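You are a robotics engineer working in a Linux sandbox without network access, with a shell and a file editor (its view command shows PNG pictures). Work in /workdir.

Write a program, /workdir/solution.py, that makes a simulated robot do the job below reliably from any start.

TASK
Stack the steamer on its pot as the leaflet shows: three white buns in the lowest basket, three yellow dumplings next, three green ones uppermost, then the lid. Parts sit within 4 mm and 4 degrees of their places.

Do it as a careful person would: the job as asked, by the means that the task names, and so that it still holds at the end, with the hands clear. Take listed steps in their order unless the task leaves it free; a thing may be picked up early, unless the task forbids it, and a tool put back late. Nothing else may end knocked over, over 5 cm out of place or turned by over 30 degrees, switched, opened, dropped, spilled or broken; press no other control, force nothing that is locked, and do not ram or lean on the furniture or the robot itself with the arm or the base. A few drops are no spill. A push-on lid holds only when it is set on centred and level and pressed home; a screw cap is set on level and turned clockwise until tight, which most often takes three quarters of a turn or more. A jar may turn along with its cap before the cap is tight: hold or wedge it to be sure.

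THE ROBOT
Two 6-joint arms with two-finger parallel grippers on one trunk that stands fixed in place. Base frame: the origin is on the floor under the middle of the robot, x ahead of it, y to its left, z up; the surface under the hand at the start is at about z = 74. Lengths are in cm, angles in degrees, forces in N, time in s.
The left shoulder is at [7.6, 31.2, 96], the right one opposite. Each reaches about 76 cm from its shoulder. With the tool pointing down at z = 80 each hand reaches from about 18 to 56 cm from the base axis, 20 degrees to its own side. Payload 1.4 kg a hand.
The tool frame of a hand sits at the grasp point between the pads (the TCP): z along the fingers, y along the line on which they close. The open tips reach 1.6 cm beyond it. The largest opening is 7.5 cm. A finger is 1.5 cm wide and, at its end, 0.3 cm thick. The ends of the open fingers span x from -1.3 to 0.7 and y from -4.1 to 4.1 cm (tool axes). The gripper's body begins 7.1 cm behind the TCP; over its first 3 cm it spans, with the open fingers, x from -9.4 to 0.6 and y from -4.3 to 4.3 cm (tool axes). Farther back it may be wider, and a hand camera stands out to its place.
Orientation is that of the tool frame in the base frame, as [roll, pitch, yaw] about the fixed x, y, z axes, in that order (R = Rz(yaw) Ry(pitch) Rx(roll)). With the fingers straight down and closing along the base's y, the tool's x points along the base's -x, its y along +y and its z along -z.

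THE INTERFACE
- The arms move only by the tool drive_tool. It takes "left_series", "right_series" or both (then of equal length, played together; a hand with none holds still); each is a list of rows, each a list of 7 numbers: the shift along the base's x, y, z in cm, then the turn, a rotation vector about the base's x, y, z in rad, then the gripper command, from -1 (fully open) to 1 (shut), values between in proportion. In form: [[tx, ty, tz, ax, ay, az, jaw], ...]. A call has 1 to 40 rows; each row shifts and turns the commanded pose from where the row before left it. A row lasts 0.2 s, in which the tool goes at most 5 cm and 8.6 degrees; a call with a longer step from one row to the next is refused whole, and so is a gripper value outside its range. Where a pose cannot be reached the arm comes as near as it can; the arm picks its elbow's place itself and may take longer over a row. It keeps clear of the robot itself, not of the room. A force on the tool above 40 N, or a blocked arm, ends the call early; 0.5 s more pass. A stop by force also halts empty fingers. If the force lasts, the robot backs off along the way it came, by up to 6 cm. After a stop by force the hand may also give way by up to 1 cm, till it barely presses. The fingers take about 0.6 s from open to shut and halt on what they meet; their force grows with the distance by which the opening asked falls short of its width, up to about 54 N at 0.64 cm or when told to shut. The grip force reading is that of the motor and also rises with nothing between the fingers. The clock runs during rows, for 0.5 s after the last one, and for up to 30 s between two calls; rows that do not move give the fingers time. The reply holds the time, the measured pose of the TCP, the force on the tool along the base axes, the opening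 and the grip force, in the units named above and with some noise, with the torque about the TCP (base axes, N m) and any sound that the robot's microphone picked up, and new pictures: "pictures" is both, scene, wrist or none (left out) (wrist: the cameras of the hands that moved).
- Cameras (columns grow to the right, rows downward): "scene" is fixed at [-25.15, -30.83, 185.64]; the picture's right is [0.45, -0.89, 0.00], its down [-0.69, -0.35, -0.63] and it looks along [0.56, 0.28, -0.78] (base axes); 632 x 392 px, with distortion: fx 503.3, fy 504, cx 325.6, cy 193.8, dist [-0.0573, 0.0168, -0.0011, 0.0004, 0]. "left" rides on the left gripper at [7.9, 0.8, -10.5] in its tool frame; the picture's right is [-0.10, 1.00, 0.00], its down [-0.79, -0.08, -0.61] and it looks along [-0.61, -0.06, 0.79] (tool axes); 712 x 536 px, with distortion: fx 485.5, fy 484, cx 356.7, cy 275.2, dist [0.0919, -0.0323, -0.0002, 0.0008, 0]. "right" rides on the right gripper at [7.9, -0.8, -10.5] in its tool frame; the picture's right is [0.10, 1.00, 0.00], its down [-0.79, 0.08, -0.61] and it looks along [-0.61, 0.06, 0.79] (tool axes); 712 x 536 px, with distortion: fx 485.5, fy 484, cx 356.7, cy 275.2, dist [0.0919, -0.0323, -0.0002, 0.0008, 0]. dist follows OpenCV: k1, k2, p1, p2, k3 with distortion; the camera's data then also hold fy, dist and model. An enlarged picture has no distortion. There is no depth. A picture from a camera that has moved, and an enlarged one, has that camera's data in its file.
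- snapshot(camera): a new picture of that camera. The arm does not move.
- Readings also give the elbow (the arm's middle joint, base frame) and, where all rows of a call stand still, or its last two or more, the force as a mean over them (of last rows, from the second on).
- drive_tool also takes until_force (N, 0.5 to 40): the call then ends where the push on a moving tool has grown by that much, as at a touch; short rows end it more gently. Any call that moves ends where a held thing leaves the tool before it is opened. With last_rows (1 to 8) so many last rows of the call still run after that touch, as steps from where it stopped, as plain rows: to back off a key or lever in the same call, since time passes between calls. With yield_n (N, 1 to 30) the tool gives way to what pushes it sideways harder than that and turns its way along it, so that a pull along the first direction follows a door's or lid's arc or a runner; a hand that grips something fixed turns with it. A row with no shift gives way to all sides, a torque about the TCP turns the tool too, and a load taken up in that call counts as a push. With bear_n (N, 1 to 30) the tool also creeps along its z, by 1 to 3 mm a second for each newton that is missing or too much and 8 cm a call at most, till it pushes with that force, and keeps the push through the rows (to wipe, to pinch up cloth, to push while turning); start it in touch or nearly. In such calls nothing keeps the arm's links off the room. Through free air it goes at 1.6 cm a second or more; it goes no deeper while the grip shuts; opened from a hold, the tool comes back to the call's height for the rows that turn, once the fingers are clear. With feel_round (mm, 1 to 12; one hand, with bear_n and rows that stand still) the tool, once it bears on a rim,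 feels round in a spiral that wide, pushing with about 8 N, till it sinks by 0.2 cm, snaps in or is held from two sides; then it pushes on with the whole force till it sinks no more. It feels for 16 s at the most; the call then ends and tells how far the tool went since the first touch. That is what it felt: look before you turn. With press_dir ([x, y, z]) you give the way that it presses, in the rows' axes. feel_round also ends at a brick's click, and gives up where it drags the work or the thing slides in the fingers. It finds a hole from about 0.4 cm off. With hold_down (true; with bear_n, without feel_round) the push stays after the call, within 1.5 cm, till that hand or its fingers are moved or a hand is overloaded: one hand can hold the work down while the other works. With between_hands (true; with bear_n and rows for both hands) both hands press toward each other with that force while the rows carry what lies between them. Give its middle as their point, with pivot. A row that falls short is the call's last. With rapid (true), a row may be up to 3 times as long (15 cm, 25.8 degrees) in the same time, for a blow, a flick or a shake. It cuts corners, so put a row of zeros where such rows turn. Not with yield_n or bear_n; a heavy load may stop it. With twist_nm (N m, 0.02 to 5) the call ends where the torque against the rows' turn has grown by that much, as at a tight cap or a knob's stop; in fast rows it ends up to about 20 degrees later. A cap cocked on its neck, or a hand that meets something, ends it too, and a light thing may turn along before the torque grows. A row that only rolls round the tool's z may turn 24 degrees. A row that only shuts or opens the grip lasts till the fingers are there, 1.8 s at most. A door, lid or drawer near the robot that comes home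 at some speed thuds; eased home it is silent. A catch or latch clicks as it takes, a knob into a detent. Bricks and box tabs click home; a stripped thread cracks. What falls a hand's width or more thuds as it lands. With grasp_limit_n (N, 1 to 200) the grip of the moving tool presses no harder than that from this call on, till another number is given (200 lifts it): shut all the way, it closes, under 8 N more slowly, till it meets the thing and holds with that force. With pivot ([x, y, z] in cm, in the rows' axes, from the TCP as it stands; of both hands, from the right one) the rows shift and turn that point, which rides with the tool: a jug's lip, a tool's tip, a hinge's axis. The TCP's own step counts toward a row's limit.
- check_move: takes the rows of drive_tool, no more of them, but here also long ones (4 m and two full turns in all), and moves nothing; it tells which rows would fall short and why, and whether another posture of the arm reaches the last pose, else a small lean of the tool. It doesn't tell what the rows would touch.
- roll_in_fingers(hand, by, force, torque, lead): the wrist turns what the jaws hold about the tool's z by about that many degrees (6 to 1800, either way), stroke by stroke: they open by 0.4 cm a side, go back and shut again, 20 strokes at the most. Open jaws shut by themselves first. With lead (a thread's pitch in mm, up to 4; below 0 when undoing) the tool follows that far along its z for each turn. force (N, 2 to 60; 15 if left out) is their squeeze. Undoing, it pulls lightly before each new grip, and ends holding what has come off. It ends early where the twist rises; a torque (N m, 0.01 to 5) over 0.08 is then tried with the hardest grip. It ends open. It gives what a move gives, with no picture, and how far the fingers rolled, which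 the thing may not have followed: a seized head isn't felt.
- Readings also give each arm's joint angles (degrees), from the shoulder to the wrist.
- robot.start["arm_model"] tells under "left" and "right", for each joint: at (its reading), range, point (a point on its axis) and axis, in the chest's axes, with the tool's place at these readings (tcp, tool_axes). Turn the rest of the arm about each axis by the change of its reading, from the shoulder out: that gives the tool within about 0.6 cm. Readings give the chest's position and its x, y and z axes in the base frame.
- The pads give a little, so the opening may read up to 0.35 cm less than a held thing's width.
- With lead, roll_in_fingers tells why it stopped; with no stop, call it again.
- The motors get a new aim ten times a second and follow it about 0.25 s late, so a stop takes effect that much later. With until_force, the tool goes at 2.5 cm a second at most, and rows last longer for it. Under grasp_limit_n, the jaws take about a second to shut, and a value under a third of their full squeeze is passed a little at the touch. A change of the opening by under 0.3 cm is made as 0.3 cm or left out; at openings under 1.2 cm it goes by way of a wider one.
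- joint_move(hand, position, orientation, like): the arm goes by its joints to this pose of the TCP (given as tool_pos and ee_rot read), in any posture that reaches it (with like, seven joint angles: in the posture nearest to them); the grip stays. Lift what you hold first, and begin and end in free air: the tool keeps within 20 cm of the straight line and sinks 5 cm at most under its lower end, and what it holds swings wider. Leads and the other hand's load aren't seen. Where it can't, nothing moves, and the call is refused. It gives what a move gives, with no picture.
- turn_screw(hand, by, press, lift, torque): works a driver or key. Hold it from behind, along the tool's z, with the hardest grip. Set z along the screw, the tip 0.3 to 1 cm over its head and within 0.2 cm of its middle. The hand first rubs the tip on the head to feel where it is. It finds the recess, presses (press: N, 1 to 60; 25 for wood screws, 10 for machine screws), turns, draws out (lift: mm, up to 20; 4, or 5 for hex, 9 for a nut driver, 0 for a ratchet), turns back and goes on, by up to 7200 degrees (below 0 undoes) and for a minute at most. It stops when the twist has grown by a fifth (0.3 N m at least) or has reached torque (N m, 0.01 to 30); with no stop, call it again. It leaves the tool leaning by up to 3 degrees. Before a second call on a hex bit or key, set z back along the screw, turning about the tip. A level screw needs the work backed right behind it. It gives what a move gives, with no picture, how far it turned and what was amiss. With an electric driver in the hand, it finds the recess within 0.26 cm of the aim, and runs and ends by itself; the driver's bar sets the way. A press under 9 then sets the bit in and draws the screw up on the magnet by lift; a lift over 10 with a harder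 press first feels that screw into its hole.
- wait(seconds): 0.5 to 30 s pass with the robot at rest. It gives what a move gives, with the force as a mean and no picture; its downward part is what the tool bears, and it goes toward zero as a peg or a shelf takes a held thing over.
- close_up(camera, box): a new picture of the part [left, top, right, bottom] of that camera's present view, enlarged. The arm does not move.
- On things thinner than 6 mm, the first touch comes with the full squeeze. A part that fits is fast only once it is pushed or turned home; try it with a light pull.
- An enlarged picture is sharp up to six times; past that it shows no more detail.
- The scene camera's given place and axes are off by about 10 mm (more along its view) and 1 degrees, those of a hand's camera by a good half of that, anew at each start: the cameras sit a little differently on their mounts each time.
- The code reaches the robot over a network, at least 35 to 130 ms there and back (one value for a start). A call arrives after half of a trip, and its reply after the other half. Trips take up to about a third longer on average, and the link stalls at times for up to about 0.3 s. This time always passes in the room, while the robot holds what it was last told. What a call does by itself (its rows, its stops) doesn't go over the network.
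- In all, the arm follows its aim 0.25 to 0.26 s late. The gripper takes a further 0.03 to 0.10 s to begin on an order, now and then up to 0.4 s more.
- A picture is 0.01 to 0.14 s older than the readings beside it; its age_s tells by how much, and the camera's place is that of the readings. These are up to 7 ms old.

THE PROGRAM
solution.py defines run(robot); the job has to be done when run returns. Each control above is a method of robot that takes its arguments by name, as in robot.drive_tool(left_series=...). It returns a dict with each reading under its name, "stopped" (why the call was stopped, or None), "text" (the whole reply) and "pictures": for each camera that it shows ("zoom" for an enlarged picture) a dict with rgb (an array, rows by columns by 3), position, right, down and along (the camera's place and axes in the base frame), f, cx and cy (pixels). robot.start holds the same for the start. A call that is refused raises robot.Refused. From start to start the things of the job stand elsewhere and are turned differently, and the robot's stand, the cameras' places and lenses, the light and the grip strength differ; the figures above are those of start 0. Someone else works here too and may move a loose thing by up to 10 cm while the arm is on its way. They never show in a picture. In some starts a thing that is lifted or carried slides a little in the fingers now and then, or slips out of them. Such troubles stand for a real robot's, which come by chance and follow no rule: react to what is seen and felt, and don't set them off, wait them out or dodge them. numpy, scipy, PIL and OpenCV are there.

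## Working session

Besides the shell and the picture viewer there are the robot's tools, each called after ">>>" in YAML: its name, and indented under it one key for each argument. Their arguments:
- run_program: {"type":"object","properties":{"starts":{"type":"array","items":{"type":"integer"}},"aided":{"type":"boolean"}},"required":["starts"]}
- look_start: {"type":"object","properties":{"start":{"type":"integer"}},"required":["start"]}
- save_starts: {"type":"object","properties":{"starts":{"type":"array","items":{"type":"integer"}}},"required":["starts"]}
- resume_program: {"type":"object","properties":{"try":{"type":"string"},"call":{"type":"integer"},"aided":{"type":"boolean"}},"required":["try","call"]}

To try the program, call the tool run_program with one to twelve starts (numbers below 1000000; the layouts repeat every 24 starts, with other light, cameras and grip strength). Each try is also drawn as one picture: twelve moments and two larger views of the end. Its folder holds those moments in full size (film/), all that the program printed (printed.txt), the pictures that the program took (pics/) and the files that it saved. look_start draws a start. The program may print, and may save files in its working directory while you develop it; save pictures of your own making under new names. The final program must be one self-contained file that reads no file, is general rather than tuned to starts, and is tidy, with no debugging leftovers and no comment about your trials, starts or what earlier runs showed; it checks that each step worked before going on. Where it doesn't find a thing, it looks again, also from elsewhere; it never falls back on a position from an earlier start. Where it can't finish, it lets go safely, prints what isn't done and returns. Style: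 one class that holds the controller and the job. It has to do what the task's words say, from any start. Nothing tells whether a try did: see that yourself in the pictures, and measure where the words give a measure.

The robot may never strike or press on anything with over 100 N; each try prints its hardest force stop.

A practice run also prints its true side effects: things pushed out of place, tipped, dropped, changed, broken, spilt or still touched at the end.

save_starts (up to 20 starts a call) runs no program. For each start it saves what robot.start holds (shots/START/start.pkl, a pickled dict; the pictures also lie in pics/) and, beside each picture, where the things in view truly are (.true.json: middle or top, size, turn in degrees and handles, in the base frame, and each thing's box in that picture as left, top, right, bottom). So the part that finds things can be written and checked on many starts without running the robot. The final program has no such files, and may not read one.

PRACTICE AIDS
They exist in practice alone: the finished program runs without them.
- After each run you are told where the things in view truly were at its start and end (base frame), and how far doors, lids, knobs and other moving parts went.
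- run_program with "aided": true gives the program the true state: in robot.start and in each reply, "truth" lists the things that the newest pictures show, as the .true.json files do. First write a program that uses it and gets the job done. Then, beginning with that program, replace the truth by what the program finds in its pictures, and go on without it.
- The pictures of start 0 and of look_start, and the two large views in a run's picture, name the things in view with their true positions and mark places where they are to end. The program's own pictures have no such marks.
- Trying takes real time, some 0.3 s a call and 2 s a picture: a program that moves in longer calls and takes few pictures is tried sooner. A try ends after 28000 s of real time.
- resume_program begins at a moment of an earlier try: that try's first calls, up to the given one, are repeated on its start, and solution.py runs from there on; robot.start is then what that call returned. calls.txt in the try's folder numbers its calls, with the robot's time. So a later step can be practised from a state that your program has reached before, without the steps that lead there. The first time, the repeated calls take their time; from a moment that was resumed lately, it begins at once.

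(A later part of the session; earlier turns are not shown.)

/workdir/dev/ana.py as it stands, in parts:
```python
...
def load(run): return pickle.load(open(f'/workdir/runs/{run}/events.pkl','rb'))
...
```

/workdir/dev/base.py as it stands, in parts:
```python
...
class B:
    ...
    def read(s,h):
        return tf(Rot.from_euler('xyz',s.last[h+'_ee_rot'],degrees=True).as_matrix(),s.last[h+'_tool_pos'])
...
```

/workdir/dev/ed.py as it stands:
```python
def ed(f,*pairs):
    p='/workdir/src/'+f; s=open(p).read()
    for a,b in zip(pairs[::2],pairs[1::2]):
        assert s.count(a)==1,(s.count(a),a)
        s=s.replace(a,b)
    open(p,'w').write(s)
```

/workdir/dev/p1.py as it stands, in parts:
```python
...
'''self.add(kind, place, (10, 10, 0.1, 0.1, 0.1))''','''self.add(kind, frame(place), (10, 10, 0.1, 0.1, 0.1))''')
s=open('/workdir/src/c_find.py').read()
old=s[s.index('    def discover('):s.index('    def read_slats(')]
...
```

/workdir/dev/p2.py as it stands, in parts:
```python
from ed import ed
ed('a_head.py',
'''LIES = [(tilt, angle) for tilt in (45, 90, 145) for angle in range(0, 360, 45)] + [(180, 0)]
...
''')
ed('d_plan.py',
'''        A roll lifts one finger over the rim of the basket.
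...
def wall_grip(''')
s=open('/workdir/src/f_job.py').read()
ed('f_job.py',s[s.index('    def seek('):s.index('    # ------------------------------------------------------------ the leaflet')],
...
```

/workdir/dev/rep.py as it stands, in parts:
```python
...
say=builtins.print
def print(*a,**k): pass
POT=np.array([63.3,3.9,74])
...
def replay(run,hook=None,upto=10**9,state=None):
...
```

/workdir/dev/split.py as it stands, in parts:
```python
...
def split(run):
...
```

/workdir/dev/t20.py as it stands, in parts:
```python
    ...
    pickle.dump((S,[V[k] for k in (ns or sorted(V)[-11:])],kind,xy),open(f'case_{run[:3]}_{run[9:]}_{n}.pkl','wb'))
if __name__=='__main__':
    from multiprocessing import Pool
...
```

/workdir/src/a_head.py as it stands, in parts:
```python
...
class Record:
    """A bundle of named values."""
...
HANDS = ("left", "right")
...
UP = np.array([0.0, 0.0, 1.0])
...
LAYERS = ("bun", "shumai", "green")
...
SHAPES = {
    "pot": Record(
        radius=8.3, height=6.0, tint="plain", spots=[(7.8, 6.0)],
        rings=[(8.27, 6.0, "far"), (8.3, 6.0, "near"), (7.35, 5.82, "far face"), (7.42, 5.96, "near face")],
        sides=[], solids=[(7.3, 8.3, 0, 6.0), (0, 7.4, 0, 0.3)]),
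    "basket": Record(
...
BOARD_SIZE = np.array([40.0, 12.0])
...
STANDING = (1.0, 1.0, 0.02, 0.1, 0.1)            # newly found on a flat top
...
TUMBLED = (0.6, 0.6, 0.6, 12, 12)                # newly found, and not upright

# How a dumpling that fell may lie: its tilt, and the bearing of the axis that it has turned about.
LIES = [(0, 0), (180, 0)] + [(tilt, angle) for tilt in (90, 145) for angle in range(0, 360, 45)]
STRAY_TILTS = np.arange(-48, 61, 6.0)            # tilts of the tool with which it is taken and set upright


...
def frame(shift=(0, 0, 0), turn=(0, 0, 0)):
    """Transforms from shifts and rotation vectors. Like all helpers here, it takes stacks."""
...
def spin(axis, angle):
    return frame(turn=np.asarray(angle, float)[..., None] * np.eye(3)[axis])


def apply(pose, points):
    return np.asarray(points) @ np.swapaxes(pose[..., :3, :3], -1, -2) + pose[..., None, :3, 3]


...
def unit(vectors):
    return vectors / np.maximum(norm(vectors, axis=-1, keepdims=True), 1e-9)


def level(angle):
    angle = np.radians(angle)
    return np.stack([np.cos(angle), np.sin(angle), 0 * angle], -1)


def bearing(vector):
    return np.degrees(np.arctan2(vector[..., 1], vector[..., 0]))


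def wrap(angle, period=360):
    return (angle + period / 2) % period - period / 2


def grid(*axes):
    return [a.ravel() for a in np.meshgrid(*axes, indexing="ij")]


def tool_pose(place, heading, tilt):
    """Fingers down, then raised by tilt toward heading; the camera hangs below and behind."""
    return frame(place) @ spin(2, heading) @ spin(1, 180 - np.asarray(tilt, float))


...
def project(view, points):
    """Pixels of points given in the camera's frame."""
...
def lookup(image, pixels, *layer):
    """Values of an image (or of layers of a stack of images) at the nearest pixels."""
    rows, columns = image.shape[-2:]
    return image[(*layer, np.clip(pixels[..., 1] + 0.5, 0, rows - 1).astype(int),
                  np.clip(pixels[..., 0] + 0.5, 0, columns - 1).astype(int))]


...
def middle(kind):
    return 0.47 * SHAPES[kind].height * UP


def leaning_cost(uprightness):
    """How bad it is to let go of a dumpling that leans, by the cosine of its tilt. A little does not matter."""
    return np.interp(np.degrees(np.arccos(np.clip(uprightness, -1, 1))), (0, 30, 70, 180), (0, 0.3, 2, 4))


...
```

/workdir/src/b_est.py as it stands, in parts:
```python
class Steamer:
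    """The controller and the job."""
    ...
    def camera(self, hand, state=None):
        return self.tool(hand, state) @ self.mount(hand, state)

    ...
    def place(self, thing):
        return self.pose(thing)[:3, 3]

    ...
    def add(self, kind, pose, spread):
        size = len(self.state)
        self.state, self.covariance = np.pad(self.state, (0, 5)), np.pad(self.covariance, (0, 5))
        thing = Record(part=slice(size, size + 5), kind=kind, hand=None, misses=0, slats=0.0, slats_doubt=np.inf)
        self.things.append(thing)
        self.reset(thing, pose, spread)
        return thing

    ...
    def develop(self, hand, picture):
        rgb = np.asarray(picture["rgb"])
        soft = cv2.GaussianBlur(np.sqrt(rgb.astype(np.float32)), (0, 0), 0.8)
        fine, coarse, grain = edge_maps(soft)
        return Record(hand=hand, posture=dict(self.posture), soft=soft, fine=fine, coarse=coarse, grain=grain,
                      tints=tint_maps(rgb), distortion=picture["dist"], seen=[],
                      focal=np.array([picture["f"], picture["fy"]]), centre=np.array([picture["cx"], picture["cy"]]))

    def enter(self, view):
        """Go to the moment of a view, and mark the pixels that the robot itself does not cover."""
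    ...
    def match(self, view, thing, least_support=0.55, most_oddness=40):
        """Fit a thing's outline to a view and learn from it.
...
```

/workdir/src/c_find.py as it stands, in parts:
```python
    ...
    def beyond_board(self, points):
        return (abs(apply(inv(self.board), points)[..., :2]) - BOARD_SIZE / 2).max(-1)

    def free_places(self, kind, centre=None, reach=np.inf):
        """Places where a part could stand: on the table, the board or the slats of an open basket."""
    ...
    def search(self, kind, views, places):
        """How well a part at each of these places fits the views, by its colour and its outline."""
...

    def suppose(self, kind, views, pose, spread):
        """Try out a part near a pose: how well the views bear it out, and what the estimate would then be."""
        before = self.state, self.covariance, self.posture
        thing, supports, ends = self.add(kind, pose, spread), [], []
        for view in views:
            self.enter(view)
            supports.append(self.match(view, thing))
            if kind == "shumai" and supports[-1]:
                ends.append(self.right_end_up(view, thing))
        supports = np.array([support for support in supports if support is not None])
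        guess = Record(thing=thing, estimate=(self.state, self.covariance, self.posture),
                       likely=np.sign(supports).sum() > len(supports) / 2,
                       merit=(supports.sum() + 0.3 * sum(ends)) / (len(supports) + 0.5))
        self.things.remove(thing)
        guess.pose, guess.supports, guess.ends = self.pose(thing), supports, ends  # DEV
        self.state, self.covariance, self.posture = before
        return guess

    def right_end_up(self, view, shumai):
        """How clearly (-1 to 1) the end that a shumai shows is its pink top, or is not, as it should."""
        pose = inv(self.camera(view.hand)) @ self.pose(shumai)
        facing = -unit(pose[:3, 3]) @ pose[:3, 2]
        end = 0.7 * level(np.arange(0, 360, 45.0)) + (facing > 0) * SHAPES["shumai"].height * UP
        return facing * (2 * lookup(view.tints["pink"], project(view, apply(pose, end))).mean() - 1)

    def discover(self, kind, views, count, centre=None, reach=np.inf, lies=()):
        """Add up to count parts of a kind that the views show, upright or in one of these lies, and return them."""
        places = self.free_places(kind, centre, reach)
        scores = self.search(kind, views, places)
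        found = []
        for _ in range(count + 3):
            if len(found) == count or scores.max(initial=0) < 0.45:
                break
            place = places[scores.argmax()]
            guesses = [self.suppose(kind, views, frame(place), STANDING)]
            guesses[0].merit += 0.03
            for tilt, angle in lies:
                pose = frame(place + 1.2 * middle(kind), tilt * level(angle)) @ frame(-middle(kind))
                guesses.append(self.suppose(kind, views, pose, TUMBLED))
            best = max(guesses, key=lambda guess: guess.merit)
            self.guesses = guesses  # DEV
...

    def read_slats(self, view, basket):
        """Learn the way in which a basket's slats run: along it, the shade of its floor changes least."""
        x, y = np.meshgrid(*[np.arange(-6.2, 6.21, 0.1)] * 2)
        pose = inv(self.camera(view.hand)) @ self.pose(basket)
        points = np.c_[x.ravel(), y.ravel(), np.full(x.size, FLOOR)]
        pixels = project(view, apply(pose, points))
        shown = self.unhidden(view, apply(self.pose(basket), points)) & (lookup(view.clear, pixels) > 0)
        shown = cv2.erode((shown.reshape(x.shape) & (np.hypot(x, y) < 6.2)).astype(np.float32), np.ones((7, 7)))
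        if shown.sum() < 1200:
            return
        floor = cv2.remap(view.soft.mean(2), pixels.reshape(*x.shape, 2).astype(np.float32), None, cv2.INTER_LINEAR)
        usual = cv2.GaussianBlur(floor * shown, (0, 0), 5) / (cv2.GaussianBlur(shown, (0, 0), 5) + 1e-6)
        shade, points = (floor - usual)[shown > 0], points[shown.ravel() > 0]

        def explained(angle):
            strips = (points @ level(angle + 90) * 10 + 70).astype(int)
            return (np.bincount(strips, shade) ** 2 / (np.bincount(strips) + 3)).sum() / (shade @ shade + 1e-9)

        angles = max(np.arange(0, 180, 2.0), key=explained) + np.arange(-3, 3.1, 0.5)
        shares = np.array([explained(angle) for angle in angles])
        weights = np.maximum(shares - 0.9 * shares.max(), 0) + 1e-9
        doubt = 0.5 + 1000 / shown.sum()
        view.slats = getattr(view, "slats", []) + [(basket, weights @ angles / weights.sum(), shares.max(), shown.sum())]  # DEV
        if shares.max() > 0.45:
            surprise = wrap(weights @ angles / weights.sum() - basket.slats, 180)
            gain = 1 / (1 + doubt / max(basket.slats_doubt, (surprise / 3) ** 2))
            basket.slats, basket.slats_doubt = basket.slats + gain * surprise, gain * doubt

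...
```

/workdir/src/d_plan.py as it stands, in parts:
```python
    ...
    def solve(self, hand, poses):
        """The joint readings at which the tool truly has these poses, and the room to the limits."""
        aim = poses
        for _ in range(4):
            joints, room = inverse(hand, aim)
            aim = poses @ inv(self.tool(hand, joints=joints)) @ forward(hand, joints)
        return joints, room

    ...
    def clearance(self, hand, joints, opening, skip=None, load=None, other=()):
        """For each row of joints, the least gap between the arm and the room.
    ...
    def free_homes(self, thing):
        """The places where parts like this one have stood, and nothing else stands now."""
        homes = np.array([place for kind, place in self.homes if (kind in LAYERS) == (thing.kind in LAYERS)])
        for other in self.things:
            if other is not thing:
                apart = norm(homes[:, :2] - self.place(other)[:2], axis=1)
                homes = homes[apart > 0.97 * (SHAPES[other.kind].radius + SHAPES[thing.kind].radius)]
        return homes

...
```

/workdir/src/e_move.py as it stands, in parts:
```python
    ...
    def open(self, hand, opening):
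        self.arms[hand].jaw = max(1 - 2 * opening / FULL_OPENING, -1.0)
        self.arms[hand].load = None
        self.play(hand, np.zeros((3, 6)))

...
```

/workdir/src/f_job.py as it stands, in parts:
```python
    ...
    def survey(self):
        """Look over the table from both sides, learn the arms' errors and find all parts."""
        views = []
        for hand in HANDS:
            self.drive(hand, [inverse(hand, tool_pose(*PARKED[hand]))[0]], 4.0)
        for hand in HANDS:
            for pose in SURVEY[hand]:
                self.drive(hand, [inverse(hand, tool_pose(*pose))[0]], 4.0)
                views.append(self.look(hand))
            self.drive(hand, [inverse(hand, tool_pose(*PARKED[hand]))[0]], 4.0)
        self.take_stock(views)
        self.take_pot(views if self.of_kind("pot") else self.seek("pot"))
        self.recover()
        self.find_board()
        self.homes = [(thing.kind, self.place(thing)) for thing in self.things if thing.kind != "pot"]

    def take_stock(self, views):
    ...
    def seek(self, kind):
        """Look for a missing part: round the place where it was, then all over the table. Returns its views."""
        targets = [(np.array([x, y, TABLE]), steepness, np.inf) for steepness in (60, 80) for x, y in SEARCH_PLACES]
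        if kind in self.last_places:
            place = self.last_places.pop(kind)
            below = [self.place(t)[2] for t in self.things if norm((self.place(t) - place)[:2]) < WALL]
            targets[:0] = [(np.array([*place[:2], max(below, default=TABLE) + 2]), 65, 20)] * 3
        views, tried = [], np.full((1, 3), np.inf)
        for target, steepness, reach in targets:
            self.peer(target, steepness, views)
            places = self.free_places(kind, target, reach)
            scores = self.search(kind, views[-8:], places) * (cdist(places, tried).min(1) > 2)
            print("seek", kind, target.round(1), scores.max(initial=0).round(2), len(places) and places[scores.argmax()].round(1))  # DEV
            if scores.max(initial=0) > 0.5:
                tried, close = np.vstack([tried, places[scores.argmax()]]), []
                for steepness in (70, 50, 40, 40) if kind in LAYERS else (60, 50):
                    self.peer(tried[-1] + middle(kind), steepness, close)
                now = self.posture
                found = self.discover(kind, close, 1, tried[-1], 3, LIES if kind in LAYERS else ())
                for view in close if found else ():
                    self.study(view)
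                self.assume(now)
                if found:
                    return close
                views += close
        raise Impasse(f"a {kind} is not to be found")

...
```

```bash
cd /workdir/runs; for d in 034_start*; do echo "#### $d"; grep -E "TRIAL|dropped|FOUND|^plan (left|right)|aside|SETBACK|FAILED|^discover.*\|.*\|.*\||EVENT|^closed (bun|green|shumai)|Trace|Error" $d/dev.log | cut -c1-190; done
```

```text
#### 034_start1
=== TRIAL 0 green 81
closed green 3.45 [-0.06 -0.16  0.    0.49  0.35 -0.12]
dropped at [46.5  3.7 76. ] [42.2 -1.4 75.9 91. ]
discover green [42.25 -1.55 74.  ] 0.64 | 0.61 0/106 | 0.85 88/102 | 0.85 89/104 | 0.78 142/-26 | 0.78 9/-156 | 0.76 79/-81 [0.97 0.93 0.97 0.95]
FOUND 0 green 122 [42.2 -1.5 76. ] tilt 88 true [42.1 -1.4 75.9 91. ]
plan left 0.27 5.9 {'head': 288.0, 'tilt': 42.0, 'roll': 0.0, 'askew': 6.0, 'put': -0.63}
closed green 3.41 [ 0.07 -0.07  0.03  0.17  0.21 -0.08]
   aside -0.53 [  42.1    6.1   78.1 -145.   -64.6  -47.1] lean 11.0
discover green [42.25  6.15 75.2 ] 0.75 | 0.85 0/-167 | 0.83 108/6 | 0.83 141/29 | 0.82 174/10 | 0.82 142/19 | 0.81 72/99 [0.9  1.   0.85 0.93]
FOUND 1 green 167 [42.2  6.2 76.7] tilt 0 true [42.2  6.1 76.8  0. ]
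=== TRIAL 1 bun 167
FAILED a green is no longer where it was
discover green [46.1  16.65 75.2 ] 0.8 | 0.77 0/108 | 0.83 168/5 | 0.83 107/7 | 0.82 6/137 | 0.82 140/41 | 0.81 141/13 [0.93 1.   0.85 0.94]
=== TRIAL 2 shumai 198
closed shumai 2.95 [-0.14 -0.16 -0.07  0.54  0.29 -0.19]
dropped at [53.6 12.2 76. ] [54.2  8.4 75.8 91. ]
discover shumai [54.15  8.6  74.  ] 0.68 | 0.31 0/-66 | 0.93 92/20 | 0.86 93/24 | 0.86 150/19 | 0.85 155/63 | 0.79 138/-58 [1.   0.82 0.86 0.89]
FOUND 0 shumai 239 [54.1  8.5 75.9] tilt 92 true [54.2  8.4 75.8 91. ]
plan left -2.44 5.550000000000001 {'head': 324.0, 'tilt': 42.0, 'roll': 0.0, 'askew': 56.0, 'put': -3.34}
closed shumai 3.61 [-0.11  0.02 -0.09  0.43  0.98 -0.33]
   aside -2.52 [ 35.    8.3  78.2   0.  126.    0. ] lean 86.0
discover shumai [35.25  7.9  75.2 ] 0.72 | 0.43 0/85 | 0.91 89/57 | 0.90 89/55 | 0.82 173/115 | 0.82 178/147 | 0.81 160/-18 [0.97 0.95 0.88 0.93]
FOUND 1 shumai 281 [35.3  7.9 77.1] tilt 89 true [35.4  7.7 77.  91. ]
plan left 0.51 5.550000000000001 {'head': 54.0, 'tilt': -24.0, 'roll': 0.0, 'askew': 2.0, 'put': -0.39}
closed shumai 3.1 [ 0.14 -0.05 -0.01  0.28  0.34  0.29]
   aside -0.36 [ 34.8   8.3  78.    0.  126.    0. ] lean 13.0
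discover shumai [35.25  8.25 75.2 ] 0.81 | 1.01 0/-107 | 0.76 22/158 | 0.74 105/-56 | 0.73 111/-17 | 0.70 96/86 | 0.69 90/38 [0.85 0.85 0.88 0.93]
FOUND 2 shumai 325 [35.2  8.3 76.7] tilt 0 true [35.2  8.  76.8  0. ]
=== TRIAL 3 green 325
closed green 3.28 [-0.03 -0.2   0.05  0.1   0.26 -0.02]
dropped at [44.2  4.6 76. ] [ 43.4   4.   76.7 144. ]
discover green [43.65  4.4  75.2 ] 0.68 | 0.67 0/67 | 0.87 142/-158 | 0.87 142/-155 | 0.86 147/-161 | 0.84 151/-154 | 0.68 5/107 [1.   1.   0.95 0.97]
FOUND 0 green 371 [43.5  4.2 77. ] tilt 142 true [ 43.4   4.   76.7 144. ]
plan left -0.93 5.9 {'head': 9.0, 'tilt': 54.0, 'roll': 0.0, 'askew': -8.0, 'put': -1.83}
closed green 3.63 [-0.03  0.03 -0.02  0.73  0.5   0.1 ]
EVENT 387 stopped in row 9 (left hand): the held thing left the tool; the commanded pose is now the measured one []
SETBACK the green slipped out of the left hand
discover green [46.8  -0.85 74.  ] 0.8 | 0.83 0/108 | 0.85 168/-57 | 0.85 171/-80 | 0.84 171/-45 | 0.82 158/-25 | 0.82 2/103 [1.   0.95 0.89 1.  ]
FOUND 1 green 409 [46.9 -0.8 74.8] tilt 168 true [47.  -1.  75.6  0. ]
plan left -3.2 5.9 {'head': 351.0, 'tilt': 48.0, 'roll': 0.0, 'askew': -8.0, 'put': -3.2}
closed green 3.37 [ 0.06  0.04 -0.09  1.52 -0.14  0.55]
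   aside -3.08 [  42.     6.    78.1 -145.   -64.6  -47.1] lean 106.0
discover green [40.85  5.45 75.2 ] 0.67 | 0.65 0/85 | 0.86 142/-102 | 0.86 139/-107 | 0.83 145/-97 | 0.81 147/-109 | 0.77 155/-104 [0.95 1.   0.97 0.95]
FOUND 2 green 460 [40.6  5.2 77. ] tilt 141 true [ 40.6   4.9  76.7 144. ]
plan left -1.18 5.9 {'head': 243.0, 'tilt': -30.0, 'roll': 0.0, 'askew': 9.0, 'put': -2.07}
closed green 3.61 [ 0.12 -0.24 -0.15  1.19 -0.73 -1.  ]
   aside -1.97 [ 41.9   6.6  78.1   0.  126.    0. ] lean 60.0
discover green [39.45  6.15 75.2 ] 0.76 | 0.85 0/79 | 0.82 171/-143 | 0.82 172/146 | 0.81 173/-57 | 0.80 160/53 | 0.80 114/-1 [0.93 0.88 0.97 0.93]
FOUND 3 green 505 [39.3  6.1 76.7] tilt 0 true [39.3  5.7 76.8  0. ]
=== TRIAL 4 bun 505
closed bun 3.67 [-0.3  -0.14 -0.09  0.84  1.29 -0.05]
dropped at [44.7  4.3 76. ] [ 45.5   2.   75.8 121. ]
discover bun [45.75  2.3  74.  ] 0.59 | 0.44 0/-150 | 0.80 112/113 | 0.80 126/114 | 0.78 121/116 | 0.78 125/111 | 0.78 115/118 [0.93 0.93 0.88 0.88]
FOUND 0 bun 548 [45.4  2.1 76.1] tilt 114 true [ 45.4   2.   75.8 121. ]
plan left -0.0 6.5 {'head': 297.0, 'tilt': 48.0, 'roll': 0.0, 'askew': 3.0, 'put': -0.9}
closed bun 3.94 [-0.06  0.12 -0.03  0.53  0.9  -0.2 ]
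   aside -0.87 [  40.9   13.5   78.3 -157.4  -51.2  -42.2] lean 34.0
discover bun [40.5  13.15 75.2 ] 0.86 | 0.89 0/131 | 0.87 165/-102 | 0.87 163/-85 | 0.86 8/156 | 0.86 148/-44 | 0.86 172/2 [1.   0.95 0.95 0.97]
FOUND 1 bun 590 [40.4 13.3 76.8] tilt 0 true [40.3 13.  76.9  0. ]
#### 034_start2
=== TRIAL 0 green 85
closed green 3.44 [-0.03  0.12 -0.13  1.43  0.86  0.18]
dropped at [47.2  4.2 76. ] [ 45.1   1.8  75.5 144. ]
discover green [45.4   1.25 74.  ] 0.7 | 0.65 0/-112 | 0.87 142/90 | 0.86 141/93 | 0.86 141/95 | 0.81 16/-103 | 0.78 169/47 [1.   1.   0.93 0.97]
FOUND 0 green 126 [45.1  1.5 75.8] tilt 141 true [ 45.    1.7  75.5 144. ]
plan left -1.47 5.9 {'head': 270.0, 'tilt': 42.0, 'roll': -10.0, 'askew': 9.0, 'put': -2.37}
closed green 2.95 [-0.08 -0.02 -0.05  0.21  0.55 -0.07]
   aside -2.18 [  42.7    6.3   78.1 -145.   -64.6  -47.1] lean 64.0
discover green [44.35  7.9  75.2 ] 0.65 | 0.70 0/-142 | 0.88 125/36 | 0.86 125/41 | 0.86 54/-141 | 0.81 142/57 | 0.79 111/16 [0.97 1.   0.97 1.  ]
FOUND 1 green 170 [44.5  8.1 76.9] tilt 125 true [ 44.5   8.3  76.8 119. ]
plan left -0.71 5.9 {'head': 54.0, 'tilt': -24.0, 'roll': 10.0, 'askew': -4.0, 'put': -1.61}
closed green 3.04 [ 0.24 -0.06  0.35  0.21  0.33  0.09]
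   aside -1.55 [ 42.9   7.   78.1   0.  126.    0. ] lean 49.0
discover green [41.2   6.85 75.2 ] 0.74 | 0.82 0/137 | 0.84 139/28 | 0.84 133/30 | 0.84 158/-22 | 0.84 169/2 | 0.83 160/75 [0.95 1.   0.91 0.93]
FOUND 2 green 213 [41.4  7.1 76. ] tilt 139 true [41.2  7.1 76.8  1. ]
plan left -2.33 5.9 {'head': 234.0, 'tilt': 42.0, 'roll': 0.0, 'askew': 16.0, 'put': -2.45}
closed green 3.56 [ 0.01 -0.05  0.09  0.    0.17  0.16]
   aside -2.07 [  42.7    6.6   78.1 -153.6  -49.9  -49.9] lean 62.0
discover green [41.9   5.45 75.2 ] 0.66 | 0.64 0/175 | 0.85 114/-179 | 0.83 120/-178 | 0.82 122/-177 | 0.80 128/180 | 0.79 126/-174 [0.95 0.93 0.97 0.97]
FOUND 3 green 255 [41.7  5.3 76.9] tilt 116 true [ 41.5   5.3  76.8 118. ]
plan left 0.19 5.9 {'head': 0.0, 'tilt': 54.0, 'roll': 0.0, 'askew': -1.0, 'put': -0.71}
closed green 3.37 [ 0.1  -0.09  0.19  0.34 -0.11 -0.04]
   aside -0.69 [  42.8    6.6   78.1 -153.6  -49.9  -49.9] lean 26.0
discover green [42.25  5.8  75.2 ] 0.74 | 0.84 0/119 | 0.85 133/40 | 0.83 11/101 | 0.83 175/-75 | 0.83 133/36 | 0.82 165/-32 [0.97 0.97 0.9  0.97]
FOUND 4 green 299 [42.4  6.  76.1] tilt 133 true [42.1  6.  76.8  1. ]
plan left -1.89 5.9 {'head': 234.0, 'tilt': 42.0, 'roll': 0.0, 'askew': 11.0, 'put': -2.03}
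closed green 3.44 [ 0.03 -0.01  0.02  0.25  0.39 -0.23]
   aside -1.73 [  42.6    6.5   78.  -153.6  -49.9  -49.9] lean 54.0
=== TRIAL 1 bun 321
closed bun 3.91 [ 0.08  0.1  -0.01  1.07  0.44  0.24]
dropped at [47.6  6.1 76. ] [ 45.7  -1.7  75.7 146. ]
discover green [41.2  5.1 75.2] 0.64 | 0.34 0/84 | 0.85 138/-142 | 0.81 143/-147 | 0.80 137/-141 | 0.79 137/-144 | 0.79 139/-143 [0.97 1.   0.88 0.97]
discover bun [46.1 -1.9 74. ] 0.62 | 0.64 0/-165 | 0.81 144/128 | 0.80 144/125 | 0.79 145/127 | 0.67 24/-58 | 0.66 76/-56 [0.95 0.85 0.93 0.9 ]
FOUND 0 bun 387 [45.9 -1.9 75.9] tilt 144 true [ 45.8  -1.7  75.7 146. ]
plan left -0.59 6.5 {'head': 288.0, 'tilt': 48.0, 'roll': -10.0, 'askew': -2.0, 'put': -1.49}
closed bun 4.16 [-0.07  0.11 -0.05  0.31  0.7  -0.02]
   aside -1.38 [ 41.7  15.1  78.  104.7 -94.3  46.6] lean 49.0
discover bun [42.25 17.35 75.2 ] 0.82 | 0.91 0/156 | 0.89 168/12 | 0.89 175/-48 | 0.88 6/148 | 0.88 174/2 | 0.88 172/25 [1.   1.   1.   0.95]
FOUND 1 bun 431 [42.1 17.5 76.8] tilt 0 true [42.2 17.5 76.9  0. ]
plan left 0.6 6.5 {'head': 333.0, 'tilt': 12.0, 'roll': 0.0, 'askew': 0.0, 'put': -0.3}
closed bun 4.02 [ 0.04 -0.02  0.08  0.1   0.6   0.03]
   aside -0.3 [ 42.   14.2  78.7   0.  168.    0. ] lean 0.0
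discover bun [41.55 13.85 75.2 ] 0.82 | 0.91 0/116 | 0.89 174/12 | 0.88 169/10 | 0.88 177/-2 | 0.88 176/-81 | 0.88 172/-85 [1.   1.   0.97 1.  ]
FOUND 2 bun 473 [41.5 13.7 76.8] tilt 0 true [41.5 13.8 76.9  0. ]
=== TRIAL 2 shumai 473
closed shumai 3.02 [ 0.04 -0.09  0.19  0.33 -0.2  -0.13]
dropped at [48.8  7.3 76. ] [49.1 12.8 76.8  0. ]
discover shumai [53.8   1.95 74.  ] 0.76 | 0.49 0/-142 | 0.92 93/-151 | 0.88 156/-31 | 0.87 151/-44 | 0.85 152/19 | 0.85 172/103 [0.97 1.   0.95 0.95]
FOUND 0 shumai 514 [53.7  2.  75.9] tilt 93 true [53.6  2.  75.8 91. ]
plan left -inf 5.550000000000001 {'head': 0.0, 'tilt': -48.0, 'roll': -20.0, 'askew': -16.0, 'put': -3.24}
=== TRIAL 3 green 514
FAILED the left hand does not reach [40.5  5.4 79.7]
=== TRIAL 4 bun 515
closed bun 4.14 [0.03 0.03 0.07 0.42 0.14 0.39]
dropped at [44.6 10.9 76. ] [ 42.9  10.2  76.9 146. ]
discover bun [42.95 10.35 75.2 ] 0.67 | 0.68 0/103 | 0.89 146/-67 | 0.89 146/-59 | 0.89 148/-69 | 0.88 149/-49 | 0.86 154/-56 [1. 1. 1. 1.]
FOUND 0 bun 558 [42.9 10.2 77.2] tilt 145 true [ 42.9  10.2  76.9 146. ]
plan right -1.15 6.5 {'head': 72.0, 'tilt': 54.0, 'roll': -10.0, 'askew': -13.0, 'put': -2.05}
closed bun 3.89 [-0.02 -0.03 -0.08 -0.54  0.85  0.23]
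   aside -1.76 [ 35.1   9.1  78.1 152.7 -32.5  68. ] lean 51.0
discover bun [32.8 11.4 74. ] 0.65 | 0.75 0/112 | 0.80 71/100 | 0.79 156/-27 | 0.78 144/-42 | 0.77 24/137 | 0.77 161/-45 [0.9  0.95 0.93 0.82]
FOUND 1 bun 609 [32.8 11.2 76. ] tilt 73 true [32.6 11.4 76.4 33. ]
plan left 0.53 6.5 {'head': 288.0, 'tilt': 42.0, 'roll': 10.0, 'askew': 3.0, 'put': -0.37}
closed bun 3.98 [ 0.04  0.03 -0.02  0.12  0.71  0.14]
   aside -0.27 [  36.5    9.3   78.4   61.7 -138.6   16.5] lean 3.0
discover bun [34.55  7.2  75.2 ] 0.83 | 0.89 0/-152 | 0.87 176/-167 | 0.87 174/32 | 0.86 177/-9 | 0.86 178/62 | 0.86 3/152 [0.93 0.97 0.97 1.  ]
FOUND 2 bun 654 [34.5  7.4 76.8] tilt 0 true [34.4  7.5 76.9  0. ]
#### 034_start3
=== TRIAL 0 bun 80
closed bun 3.88 [ 0.08 -0.07  0.1   0.58  0.43  0.14]
dropped at [50.9  4.4 76. ] [54.6 -2.6 75.7  0. ]
discover bun [54.5 -2.6 74. ] 0.73 | 0.71 0/50 | 0.77 172/-75 | 0.76 141/-6 | 0.76 167/-83 | 0.74 152/39 | 0.73 165/-118 [0.88 0.88 0.9  0.82]
FOUND 0 bun 121 [54.6 -2.6 74.8] tilt 171 true [54.6 -2.7 75.7  0. ]
plan left -2.99 6.5 {'head': 9.0, 'tilt': 48.0, 'roll': 0.0, 'askew': -9.0, 'put': -2.96}
closed bun 3.94 [-0.14  0.27 -0.17  1.91  0.23  1.12]
   aside -2.88 [ 43.3  13.6  78.1 104.7 -94.3  46.6] lean 92.0
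discover bun [42.25 12.8  75.2 ] 0.61 | 0.37 0/-47 | 0.87 92/94 | 0.87 92/95 | 0.83 101/90 | 0.83 101/92 | 0.82 102/92 [0.97 0.95 1.   1.  ]
FOUND 1 bun 168 [42.2 12.6 77.5] tilt 92 true [42.1 12.7 77.4 91. ]
plan left 0.45 6.5 {'head': 279.0, 'tilt': 54.0, 'roll': 10.0, 'askew': -1.0, 'put': -0.45}
closed bun 3.78 [ 0.02 -0.04  0.14 -0.19  0.29  0.13]
   aside -0.37 [  43.3   13.2   78.4  112.8 -101.6   36.6] lean 2.0
discover bun [43.65 13.15 75.2 ] 0.84 | 0.86 0/75 | 0.85 176/-127 | 0.84 168/-45 | 0.84 172/-97 | 0.83 177/-65 | 0.83 3/72 [1.   0.93 0.93 0.88]
FOUND 2 bun 213 [43.5 13.2 76.8] tilt 0 true [43.4 13.1 76.9  0. ]
=== TRIAL 1 shumai 213
closed shumai 3.07 [-0.08 -0.13  0.02  0.28  0.2   0.12]
dropped at [44.3 -1.9 76. ] [48.3  1.6 75.8 91. ]
discover shumai [48.2   1.95 74.  ] 0.76 | 0.46 0/-124 | 0.92 162/87 | 0.90 93/-129 | 0.88 94/-130 | 0.87 148/-6 | 0.87 145/-11 [0.82 0.93 0.71 0.8 ]
FOUND 0 shumai 257 [48.3  1.9 75.7] tilt 162 true [48.3  1.5 75.8 91. ]
plan left -1.8 5.550000000000001 {'head': 324.0, 'tilt': 48.0, 'roll': 10.0, 'askew': 6.0, 'put': -2.7}
closed shumai 2.67 [ 0.09 -0.01  0.07  0.53  0.48 -0.21]
   aside -2.54 [  36.9    6.5   77.9 -160.9  -34.2  -52.3] lean 83.0
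discover shumai [37.35  6.5  75.2 ] 0.72 | 0.45 0/-165 | 0.92 93/115 | 0.91 94/114 | 0.91 152/-26 | 0.89 168/30 | 0.88 152/-33 [0.93 0.88 0.95 0.97]
FOUND 1 shumai 302 [37.5  6.7 77.1] tilt 92 true [37.4  6.5 77.  91. ]
plan left 0.55 5.550000000000001 {'head': 297.0, 'tilt': 54.0, 'roll': 0.0, 'askew': 1.0, 'put': -0.35}
closed shumai 3.07 [ 0.27 -0.11  0.18 -0.64  0.14 -0.32]
   aside -0.33 [  37.     6.6   78.1 -160.9  -34.2  -52.3] lean 3.0
discover shumai [37.   6.5 75.2] 0.82 | 1.07 0/32 | 0.81 28/142 | 0.77 94/-14 | 0.74 97/39 | 0.71 91/-42 | 0.68 109/126 [0.88 0.97 0.95 0.97]
FOUND 2 shumai 349 [36.8  6.6 76.7] tilt 0 true [36.8  6.3 76.8  0. ]
=== TRIAL 2 green 349
closed green 3.25 [-0.01 -0.11  0.09  0.04  0.36  0.48]
dropped at [46.8  3.4 76. ] [51.5 -0.2 75.6  0. ]
discover green [51.35 -0.15 74.  ] 0.83 | 0.90 0/153 | 0.86 175/142 | 0.85 166/-47 | 0.85 170/-23 | 0.84 157/-23 | 0.83 148/-3 [0.97 0.97 1.   0.95]
FOUND 0 green 393 [51.4 -0.1 75.5] tilt 0 true [51.5 -0.2 75.6  0. ]
plan left 0.41 5.9 {'head': 324.0, 'tilt': 42.0, 'roll': 0.0, 'askew': -0.0, 'put': -0.49}
closed green 3.22 [ 0.03 -0.02 -0.14  0.16  0.54  0.09]
   aside -0.49 [ 44.4   5.3  78.5   0.  138.    0. ] lean 0.0
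discover green [44.7   5.45 75.2 ] 0.78 | 0.85 0/-152 | 0.84 165/36 | 0.83 170/-0 | 0.83 7/-175 | 0.82 141/29 | 0.81 68/99 [0.95 1.   0.88 0.85]
FOUND 1 green 442 [44.7  5.3 76.7] tilt 0 true [44.7  5.1 76.8  0. ]
=== TRIAL 3 bun 442
closed bun 3.81 [-0.08  0.09 -0.08  0.54  0.85  0.4 ]
dropped at [42.6 -1.5 76. ] [ 40.1  -6.7  75.8 121. ]
discover bun [39.8  -6.45 74.  ] 0.6 | 0.48 0/-2 | 0.82 126/32 | 0.78 130/25 | 0.71 167/17 | 0.69 140/68 | 0.69 94/30 [0.82 0.95 0.97 0.95]
FOUND 0 bun 490 [39.9 -6.6 76. ] tilt 126 true [ 40.2  -6.7  75.8 121. ]
plan left -0.37 5.5 {'head': 234.0, 'tilt': 54.0, 'roll': 10.0, 'askew': 10.0, 'put': -0.89}
SETBACK a lid is no longer where it was
FOUND 1 bun 517 [39.8 -6.6 76. ] tilt 125 true [ 40.1  -6.7  75.8 121. ]
plan left -0.29 5.5 {'head': 234.0, 'tilt': 54.0, 'roll': 10.0, 'askew': 10.0, 'put': -0.89}
closed bun 4.06 [ 0.17 -0.2  -0.06 -1.07  0.45  0.1 ]
   aside -0.63 [ 43.3  13.6  78.2 104.7 -94.3  46.6] lean 28.0
discover bun [43.3  13.15 75.2 ] 0.83 | 0.85 0/76 | 0.84 8/92 | 0.83 166/57 | 0.82 169/-70 | 0.82 167/-38 | 0.82 171/-97 [1.   0.82 0.97 0.9 ]
FOUND 2 bun 563 [43.2 13.3 76.8] tilt 0 true [43.1 13.1 76.9  0. ]
=== TRIAL 4 shumai 563
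closed shumai 3.07 [ 0.02 -0.09 -0.   -0.43  0.35  0.12]
dropped at [44.2 -4.3 76. ] [ 45.7  -1.1  75.6 180. ]
discover shumai [45.75 -0.85 74.  ] 0.83 | 0.66 0/-166 | 1.04 179/-10 | 1.00 177/-72 | 1.00 177/-80 | 0.93 169/-17 | 0.87 157/92 [1.   0.97 0.95 0.89]
FOUND 0 shumai 611 [45.7 -0.9 75.7] tilt 179 true [ 45.7  -1.1  75.6 180. ]
plan left -1.79 5.550000000000001 {'head': 324.0, 'tilt': 42.0, 'roll': 0.0, 'askew': 1.0, 'put': -2.69}
closed shumai 2.7 [ 0.   -0.   -0.01  0.72  0.82  0.  ]
   aside -2.66 [  36.8    6.5   77.7 -152.7  -32.5  -68. ] lean 90.0
discover shumai [37.35  6.85 75.2 ] 0.75 | 0.47 0/-166 | 0.95 92/22 | 0.95 92/23 | 0.82 126/113 | 0.80 165/-16 | 0.80 156/-54 [1.   0.97 1.   0.88]
FOUND 1 shumai 656 [37.3  7.  77. ] tilt 92 true [37.2  6.6 77.  91. ]
plan left 0.32 5.550000000000001 {'head': 27.0, 'tilt': -18.0, 'roll': 0.0, 'askew': -4.0, 'put': -0.58}
closed shumai 2.91 [0.09 0.03 0.04 0.45 0.55 0.43]
   aside -0.52 [ 37.    6.8  77.9   0.  126.    0. ] lean 22.0
discover shumai [36.65  6.85 75.2 ] 0.82 | 0.97 0/66 | 0.88 11/106 | 0.82 100/45 | 0.76 111/-45 | 0.76 98/-12 | 0.69 102/136 [0.88 0.72 0.93 0.9 ]
FOUND 2 shumai 700 [36.5  6.7 76.7] tilt 0 true [36.4  6.4 76.8  0. ]
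```

```bash
cd /workdir/dev; rm -f case_*.pkl; mkdir -p cases; cat > t24.py <<'EOF'
from rep import *
def one(run):
    def hook(S,when,name,a):
        if name=='discover' and when=='before' and len(a)>5 and len(a[5]):
            kind,views,count,centre=a[:4]
            gauge=POT-S.place(S.base.thing)
            c=[t for m in range(S.n-8,S.n+1) for t in S.T.get(m,[]) if t[0]==kind]
            t=min(c,key=lambda t:norm(np.array(t[1:3])-gauge[:2]-centre[:2]))
            d={k:x for k,x in S.__dict__.items() if k not in('T','guesses')}
            vs=[(v.hand,v.posture,dict(rgb=v.rgb,dist=v.distortion,f=v.focal[0],fy=v.focal[1],cx=v.centre[0],cy=v.centre[1]),v.pose,v.clear) for v in views]
            pickle.dump((d,vs,kind,centre,np.r_[np.array(t[1:4])-gauge,t[5]]),open(f'cases/{run[:3]}_{run[9:]}_{S.n}.pkl','wb'))
    replay(run,hook)
if __name__=='__main__':
    for run in sys.argv[1:]: one(run)
EOF
(timeout 560 python3 t24.py 034_start1 034_start2 &  timeout 560 python3 t24.py 034_start3; wait) 2>&1 | tail -5; ls cases | wc -l; du -sh cases
```

```text
38
237M	cases
```

```bash
cd /workdir/dev; cat > p3.py <<'EOF'
from ed import ed
ed('a_head.py',
'''# How a dumpling that fell may lie: its tilt, and the bearing of the axis that it has turned about.
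LIES = [(0, 0), (180, 0)] + [(tilt, angle) for tilt in (90, 145) for angle in range(0, 360, 45)]
STRAY_TILTS = np.arange(-48, 61, 6.0)            # tilts of the tool with which it is taken and set upright
''','''# The tilts at which a dumpling that fell may come to rest, and those of the tool that sets it upright.
RESTS = {"bun": (0, 95, 140), "shumai": (0, 90, 180), "green": (0, 95, 140)}
STRAY_TILTS = np.arange(-48, 61, 4.0)
''',
'''def leaning_cost(''','''def lowest(kind, pose):
    """The height of a dumpling's lowest point."""
    radii, heights = np.array(SHAPES[kind].hull).T
    return pose[2, 3] + (heights * pose[2, 2] - radii * norm(pose[:2, 2])).min()


def leaning_cost(''')
s=open('/workdir/src/c_find.py').read()
ed('c_find.py',s[s.index('    def suppose('):s.index('    def read_slats(')],'''    def suppose(self, kind, views, pose, spread):
        """Try out a part near a pose: how well the views bear it out, and what the estimate would then be."""
        before = self.state, self.covariance, self.posture
        thing, supports, doubt = self.add(kind, pose, spread), [], 0
        for view in views:
            self.enter(view)
            support = self.match(view, thing)
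            if support is not None:
                supports.append(support)
            if support and kind == "shumai":
                doubt += 0.5 * self.wrong_end(view, thing)
        guess = Record(thing=thing, pose=self.pose(thing), estimate=(self.state, self.covariance, self.posture),
                       likely=np.count_nonzero(supports) > len(supports) / 2,
                       merit=(sum(supports) - doubt) / (len(supports) + 0.5))
        guess.supports = np.array(supports)  # DEV
        self.things.remove(thing)
        self.state, self.covariance, self.posture = before
        return guess

    def wrong_end(self, view, shumai):
        """How plainly a view shows a shumai's pink top where its bottom should be, or the other way round."""
        pose = inv(self.camera(view.hand)) @ self.pose(shumai)
        facing = -unit(pose[:3, 3]) @ pose[:3, 2]
        end = 0.7 * level(np.arange(0, 360, 45.0)) + (facing > 0) * SHAPES["shumai"].height * UP
        return abs(facing) * np.mean(lookup(view.tints["pink"], project(view, apply(pose, end))) != (facing > 0))

    def discover(self, kind, views, count, centre=None, reach=np.inf, rests=()):
        """Add up to count parts of a kind that the views show, upright or resting at these tilts, and return them."""
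        places = self.free_places(kind, centre, reach)
        scores = self.search(kind, views, places)
        lies = [tilt * level(angle) for tilt in rests for angle in range(0, 360, 40 if tilt % 180 else 360)]
        found = []
        for _ in range(count + 3):
            if len(found) == count or scores.max(initial=0) < 0.45:
                break
            place = places[scores.argmax()]
            guesses = [self.suppose(kind, views, frame(place), STANDING)]
            for lie in lies:
                pose = frame(middle(kind), lie) @ frame(-middle(kind))
                guess = self.suppose(kind, views, frame(place - lowest(kind, pose) * UP) @ pose, TUMBLED)
                guess.gap = (lowest(kind, guess.pose) - places[:, 2])[abs(lowest(kind, guess.pose) - places[:, 2]).argmin()]  # DEV
                guess.merit -= np.interp(abs(lowest(kind, guess.pose) - places[:, 2]).min(), (0.2, 0.6), (0.03, 0.18))
                guesses.append(guess)
            best = max(guesses, key=lambda guess: guess.merit)
            self.guesses = guesses  # DEV
            print("discover", kind, place, round(scores.max(), 2), *["| %.2f %.0f/%.0f g%.1f" % (g.merit, np.degrees(np.arccos(min(g.pose[2, 2], 1))), bearing(g.pose[:3, 2]), getattr(g, "gap", 0)) for g in guesses[:1] + sorted(guesses[1:], key=lambda g: -g.merit)[:4]], best.supports)  # DEV
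            if best.likely:
                self.state, self.covariance, self.posture = best.estimate
                self.things.append(best.thing)
                found.append(best.thing)
            scores[norm(places - place, axis=1) < (1.7 * SHAPES[kind].radius if best.likely else 1.2)] = 0
        return found

''')
ed('f_job.py','LIES if kind in LAYERS else ())','RESTS.get(kind, ()))')
EOF
python3 p3.py; cat > t25.py <<'EOF'
from rep import *
import rep
def case(f):
    d,vs,kind,centre,true=pickle.load(open(f,'rb'))
    S=Steamer.__new__(Steamer); S.__dict__.update(d); views=[]
    for hand,posture,pic,pose,clear in vs:
        v=S.develop(hand,pic); v.posture,v.pose,v.clear,v.rgb=posture,pose,clear,pic['rgb']; views.append(v)
    return S,views,kind,centre,true
def one(f):
    S,views,kind,centre,true=case(f)
    found=S.discover(kind,views,1,centre,3,RESTS[kind])
    if not found: return f+' NOT FOUND'
    T=lambda g:np.degrees(np.arccos(min(g.pose[2,2],1)))
    G=sorted(S.guesses,key=lambda g:-g.merit); b=G[0]
    other=[g for g in G if g.pose[:3,2]@b.pose[:3,2]<.8][0]
    e=apply(b.pose,[(0,0,SHAPES[kind].height/2)])[0]-true[:3]
    return '%s %-6s true %3.0f | %.2f %3.0f g%+.2f e%s | next %.2f %3.0f/%+4.0f g%+.2f %s'%(f[10:-4].ljust(6),kind,true[3],b.merit,T(b),getattr(b,'gap',0),e.round(1),other.merit,T(other),wrap(bearing(other.pose[:3,2])-bearing(b.pose[:3,2])),getattr(other,'gap',0),'WRONG' if abs(T(b)-true[3])>15 else '')
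if __name__=='__main__':
    from multiprocessing import Pool
    with Pool(2) as P:
        for s in P.map(one,sorted(glob.glob('cases/*.pkl')),1): say(s)
EOF
time timeout 550 python3 t25.py
```

```text
1_122  green  true  91 | 0.81  89 g-0.02 e[ 0.1 -0.   0.1] | next 0.78 141/-130 g+0.04 
1_167  green  true   0 | 0.82   0 g+0.00 e[ 0.   0.2 -0. ] | next 0.76 159/+149 g+0.25 
1_198  green  true   0 | 0.74   0 g+0.00 e[ 0.1  0.2 -0. ] | next 0.64  68/ +50 g-0.83 
1_239  shumai true  91 | 0.72  91 g+0.09 e[-0.   0.3  0.1] | next 0.49  88/ -92 g-0.16 
1_281  shumai true  91 | 0.77  89 g+0.11 e[-0.1  0.3  0.1] | next 0.63  89/-179 g+0.13 
1_325  shumai true   0 | 0.78   0 g+0.00 e[-0.   0.3 -0. ] | next 0.56  93/+134 g-0.32 
1_371  green  true 144 | 0.84 142 g+0.09 e[0.1 0.2 0.2] | next 0.66 139/+177 g-0.18 
1_409  green  true   0 | 0.80   0 g+0.00 e[-0.1  0.2 -0. ] | next 0.66 168/-161 g-0.95 
1_460  green  true 144 | 0.82 143 g+0.09 e[0.  0.2 0.2] | next 0.68 154/ +78 g+0.04 
1_505  green  true   0 | 0.82   0 g+0.00 e[ 0.1  0.3 -0. ] | next 0.64 165/  -4 g-0.86 
1_548  bun    true 121 | 0.80 115 g-0.06 e[0.  0.1 0.2] | next 0.53 145/-129 g+0.01 
1_590  bun    true   0 | 0.86   0 g+0.00 e[ 0.1  0.3 -0. ] | next 0.78 175/+143 g+0.31 
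2_126  green  true 144 | 0.84 141 g+0.11 e[ 0.  -0.3  0.2] | next 0.75 141/ -67 g+0.11 
2_170  green  true 119 | 0.84 125 g-0.10 e[ 0.  -0.1 -0. ] | next 0.75  66/+157 g-0.18 
2_213  green  true   1 | 0.79   0 g+0.00 e[ 0. -0. -0.] | next 0.67 140/-101 g-0.82 
2_255  green  true 118 | 0.81 114 g-0.19 e[ 0.1 -0.1  0. ] | next 0.61   0/  -5 g+0.00 
2_299  green  true   1 | 0.81   0 g+0.00 e[ 0.  -0.1 -0. ] | next 0.79 170/-174 g+0.15 
2_363  green  true 142 | 0.81 138 g-0.05 e[0.2 0.1 0.1] | next 0.61 115/+167 g-0.06 
2_387  bun    true 146 | 0.77 144 g+0.05 e[ 0.2 -0.2  0. ] | next 0.61   0/ +66 g+0.00 
2_431  bun    true   0 | 0.88   0 g+0.00 e[-0.1  0.  -0. ] | next 0.79 177/-140 g+0.36 
2_473  bun    true   0 | 0.88   0 g+0.00 e[-0.  -0.1 -0. ] | next 0.71 172/ -97 g-0.82 
2_514  shumai true  91 | 0.80  93 g+0.06 e[0.  0.  0.1] | next 0.67  87/-180 g+0.02 
2_558  bun    true 146 | 0.86 145 g+0.17 e[-0.  -0.1  0.2] | next 0.71  48/+176 g-0.07 
2_609  bun    true  33 | 0.75 152 g+0.00 e[ 0.3 -0.4 -0.7] | next 0.73  22/+155 g+0.27 WRONG
2_654  bun    true   0 | 0.86   0 g+0.00 e[ 0.1 -0.1 -0. ] | next 0.83 175/  -9 g+0.20 
3_121  bun    true   0 | 0.68   0 g+0.00 e[-0.2 -0.  -0. ] | next 0.57 165/+168 g-1.06 
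3_168  bun    true  91 | 0.85  92 g+0.02 e[0.1 0.1 0.1] | next 0.73  98/-178 g-0.04 
3_213  bun    true   0 | 0.83   0 g+0.00 e[ 0.1  0.1 -0. ] | next 0.79 132/ -52 g+0.26 
3_257  shumai true  91 | 0.75  94 g+0.07 e[-0.   0.2  0.1] | next 0.63 171/+124 g-0.04 
3_302  shumai true  91 | 0.78  92 g+0.06 e[0.  0.2 0.1] | next 0.63 171/ -82 g+0.19 
3_349  shumai true   0 | 0.84   0 g+0.00 e[-0.   0.3 -0. ] | next 0.49 100/+121 g-0.32 
3_393  green  true   0 | 0.87   0 g+0.00 e[-0.1  0.1 -0. ] | next 0.68 165/+158 g-0.96 
3_442  green  true   0 | 0.82   0 g+0.00 e[ 0.   0.2 -0. ] | next 0.64 144/+165 g-0.76 
3_490  bun    true 121 | 0.75 131 g+0.02 e[-0.3  0.2  0.1] | next 0.65  71/-169 g-0.08 
3_563  bun    true   0 | 0.82   0 g+0.00 e[ 0.1  0.2 -0. ] | next 0.78 138/ -52 g+0.21 
3_611  shumai true 180 | 0.77 179 g+0.31 e[-0.   0.2  0. ] | next 0.55  81/ -49 g-0.17 
3_656  shumai true  91 | 0.83  92 g-0.01 e[ 0.1  0.3 -0. ] | next 0.59  87/-179 g+0.08 
3_700  shumai true   0 | 0.74   0 g+0.00 e[ 0.   0.3 -0. ] | next 0.57  84/ -24 g-0.41 
real	0m55.121s
user	1m45.807s
sys	0m0.863s
```

```bash
cd /workdir/dev; cat > p4.py <<'EOF'
from ed import ed
ed('c_find.py','(0.2, 0.6), (0.03, 0.18))','(0.2, 0.6), (0.06, 0.2))')
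ed('d_plan.py','''        """The places where parts like this one have stood, and nothing else stands now."""
        homes = np.array([place for kind, place in self.homes if (kind in LAYERS) == (thing.kind in LAYERS)])
''','''        """Free places for a thing: along the middle of the board, or where a basket or the lid has stood."""
        along = np.outer(np.arange(5, BOARD_SIZE[0] - 4, 2.5) - BOARD_SIZE[0] / 2, (1, 0, 0))
        homes = apply(self.board, along) if thing.kind in LAYERS else np.array(self.homes)
''')
ed('f_job.py','''        self.homes = [(thing.kind, self.place(thing)) for thing in self.things if thing.kind != "pot"]
''','''        self.homes = [self.place(thing) for thing in self.things if thing.kind in ("basket", "lid")]
''')
EOF
python3 p4.py; cat > t26.py <<'EOF'
from t25 import *
S,views,kind,centre,true=case('cases/034_2_514.pkl')
t=S.discover(kind,views,1,centre,3,RESTS[kind])[0]
pot=S.place(S.base.thing); say(S.centre(t),pot,norm((S.centre(t)-pot)[:2]))
for k in (2,3): S.add('basket',frame(pot+(0,0,5*k+.2)),STANDING)
def best(hand,c,pinch,up,opening):
    heading, tilt, roll = grid(np.arange(0, 360, 6.0), np.arange(20,62,2.), (-20, -10, 0, 10, 20))
    poses = tool_pose(c+up*UP, heading, tilt) @ spin(2, roll) @ frame(np.negative(pinch))
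    j,room=S.solve(hand,poses); ok=np.flatnonzero(room>0)
    g=np.concatenate([S.clearance(hand,j[r],opening,t) for r in np.array_split(ok,8)])
    i=ok[g.argmax()]; return '%s %.2f h%.0f t%.0f r%.0f'%(hand[0],g.max(),heading[i],tilt[i],roll[i])
for ang in (130,150,170,190,210,230):
    c=pot+10.1*level(ang); c[2]=75.8
    say(ang,c.round(1),'board %.1f'%S.beyond_board(c[None])[0],*['| '+max((best(h,c,p,u,4.6) for h in HANDS),key=lambda s:float(s.split()[1])) for p,u in(((.3,0,.85),0),((.3,0,1.25),0),((0,0,1.2),.4))])
EOF
time timeout 550 python3 t26.py
```

```text
[53.71  1.99 75.92] [62.66  4.68 74.02] 9.350126615330185
130 [56.2 12.4 75.8] board 2.2 | l 0.51 h300 t48 r-10 | l 0.75 h294 t48 r-10 | l 0.72 h294 t46 r-10
150 [53.9  9.7 75.8] board 2.6 | l 0.64 h318 t48 r-10 | l 0.91 h324 t48 r0 | l 0.99 h330 t46 r0
170 [52.7  6.4 75.8] board 4.1 | l 0.63 h0 t48 r10 | l 0.91 h0 t48 r10 | l 1.08 h0 t48 r10
190 [52.7  2.9 75.8] board 6.6 | l 0.52 h0 t48 r-10 | l 0.66 h0 t48 r-10 | l 0.78 h354 t50 r-20
210 [53.9 -0.4 75.8] board 9.8 | l 0.35 h18 t50 r-20 | r 0.38 h54 t48 r10 | r 0.53 h54 t48 r10
230 [56.2 -3.1 75.8] board 13.3 | r 0.21 h60 t48 r20 | r 0.22 h54 t48 r20 | r 0.09 h54 t46 r20
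real	0m22.649s
user	0m22.519s
sys	0m0.124s
```

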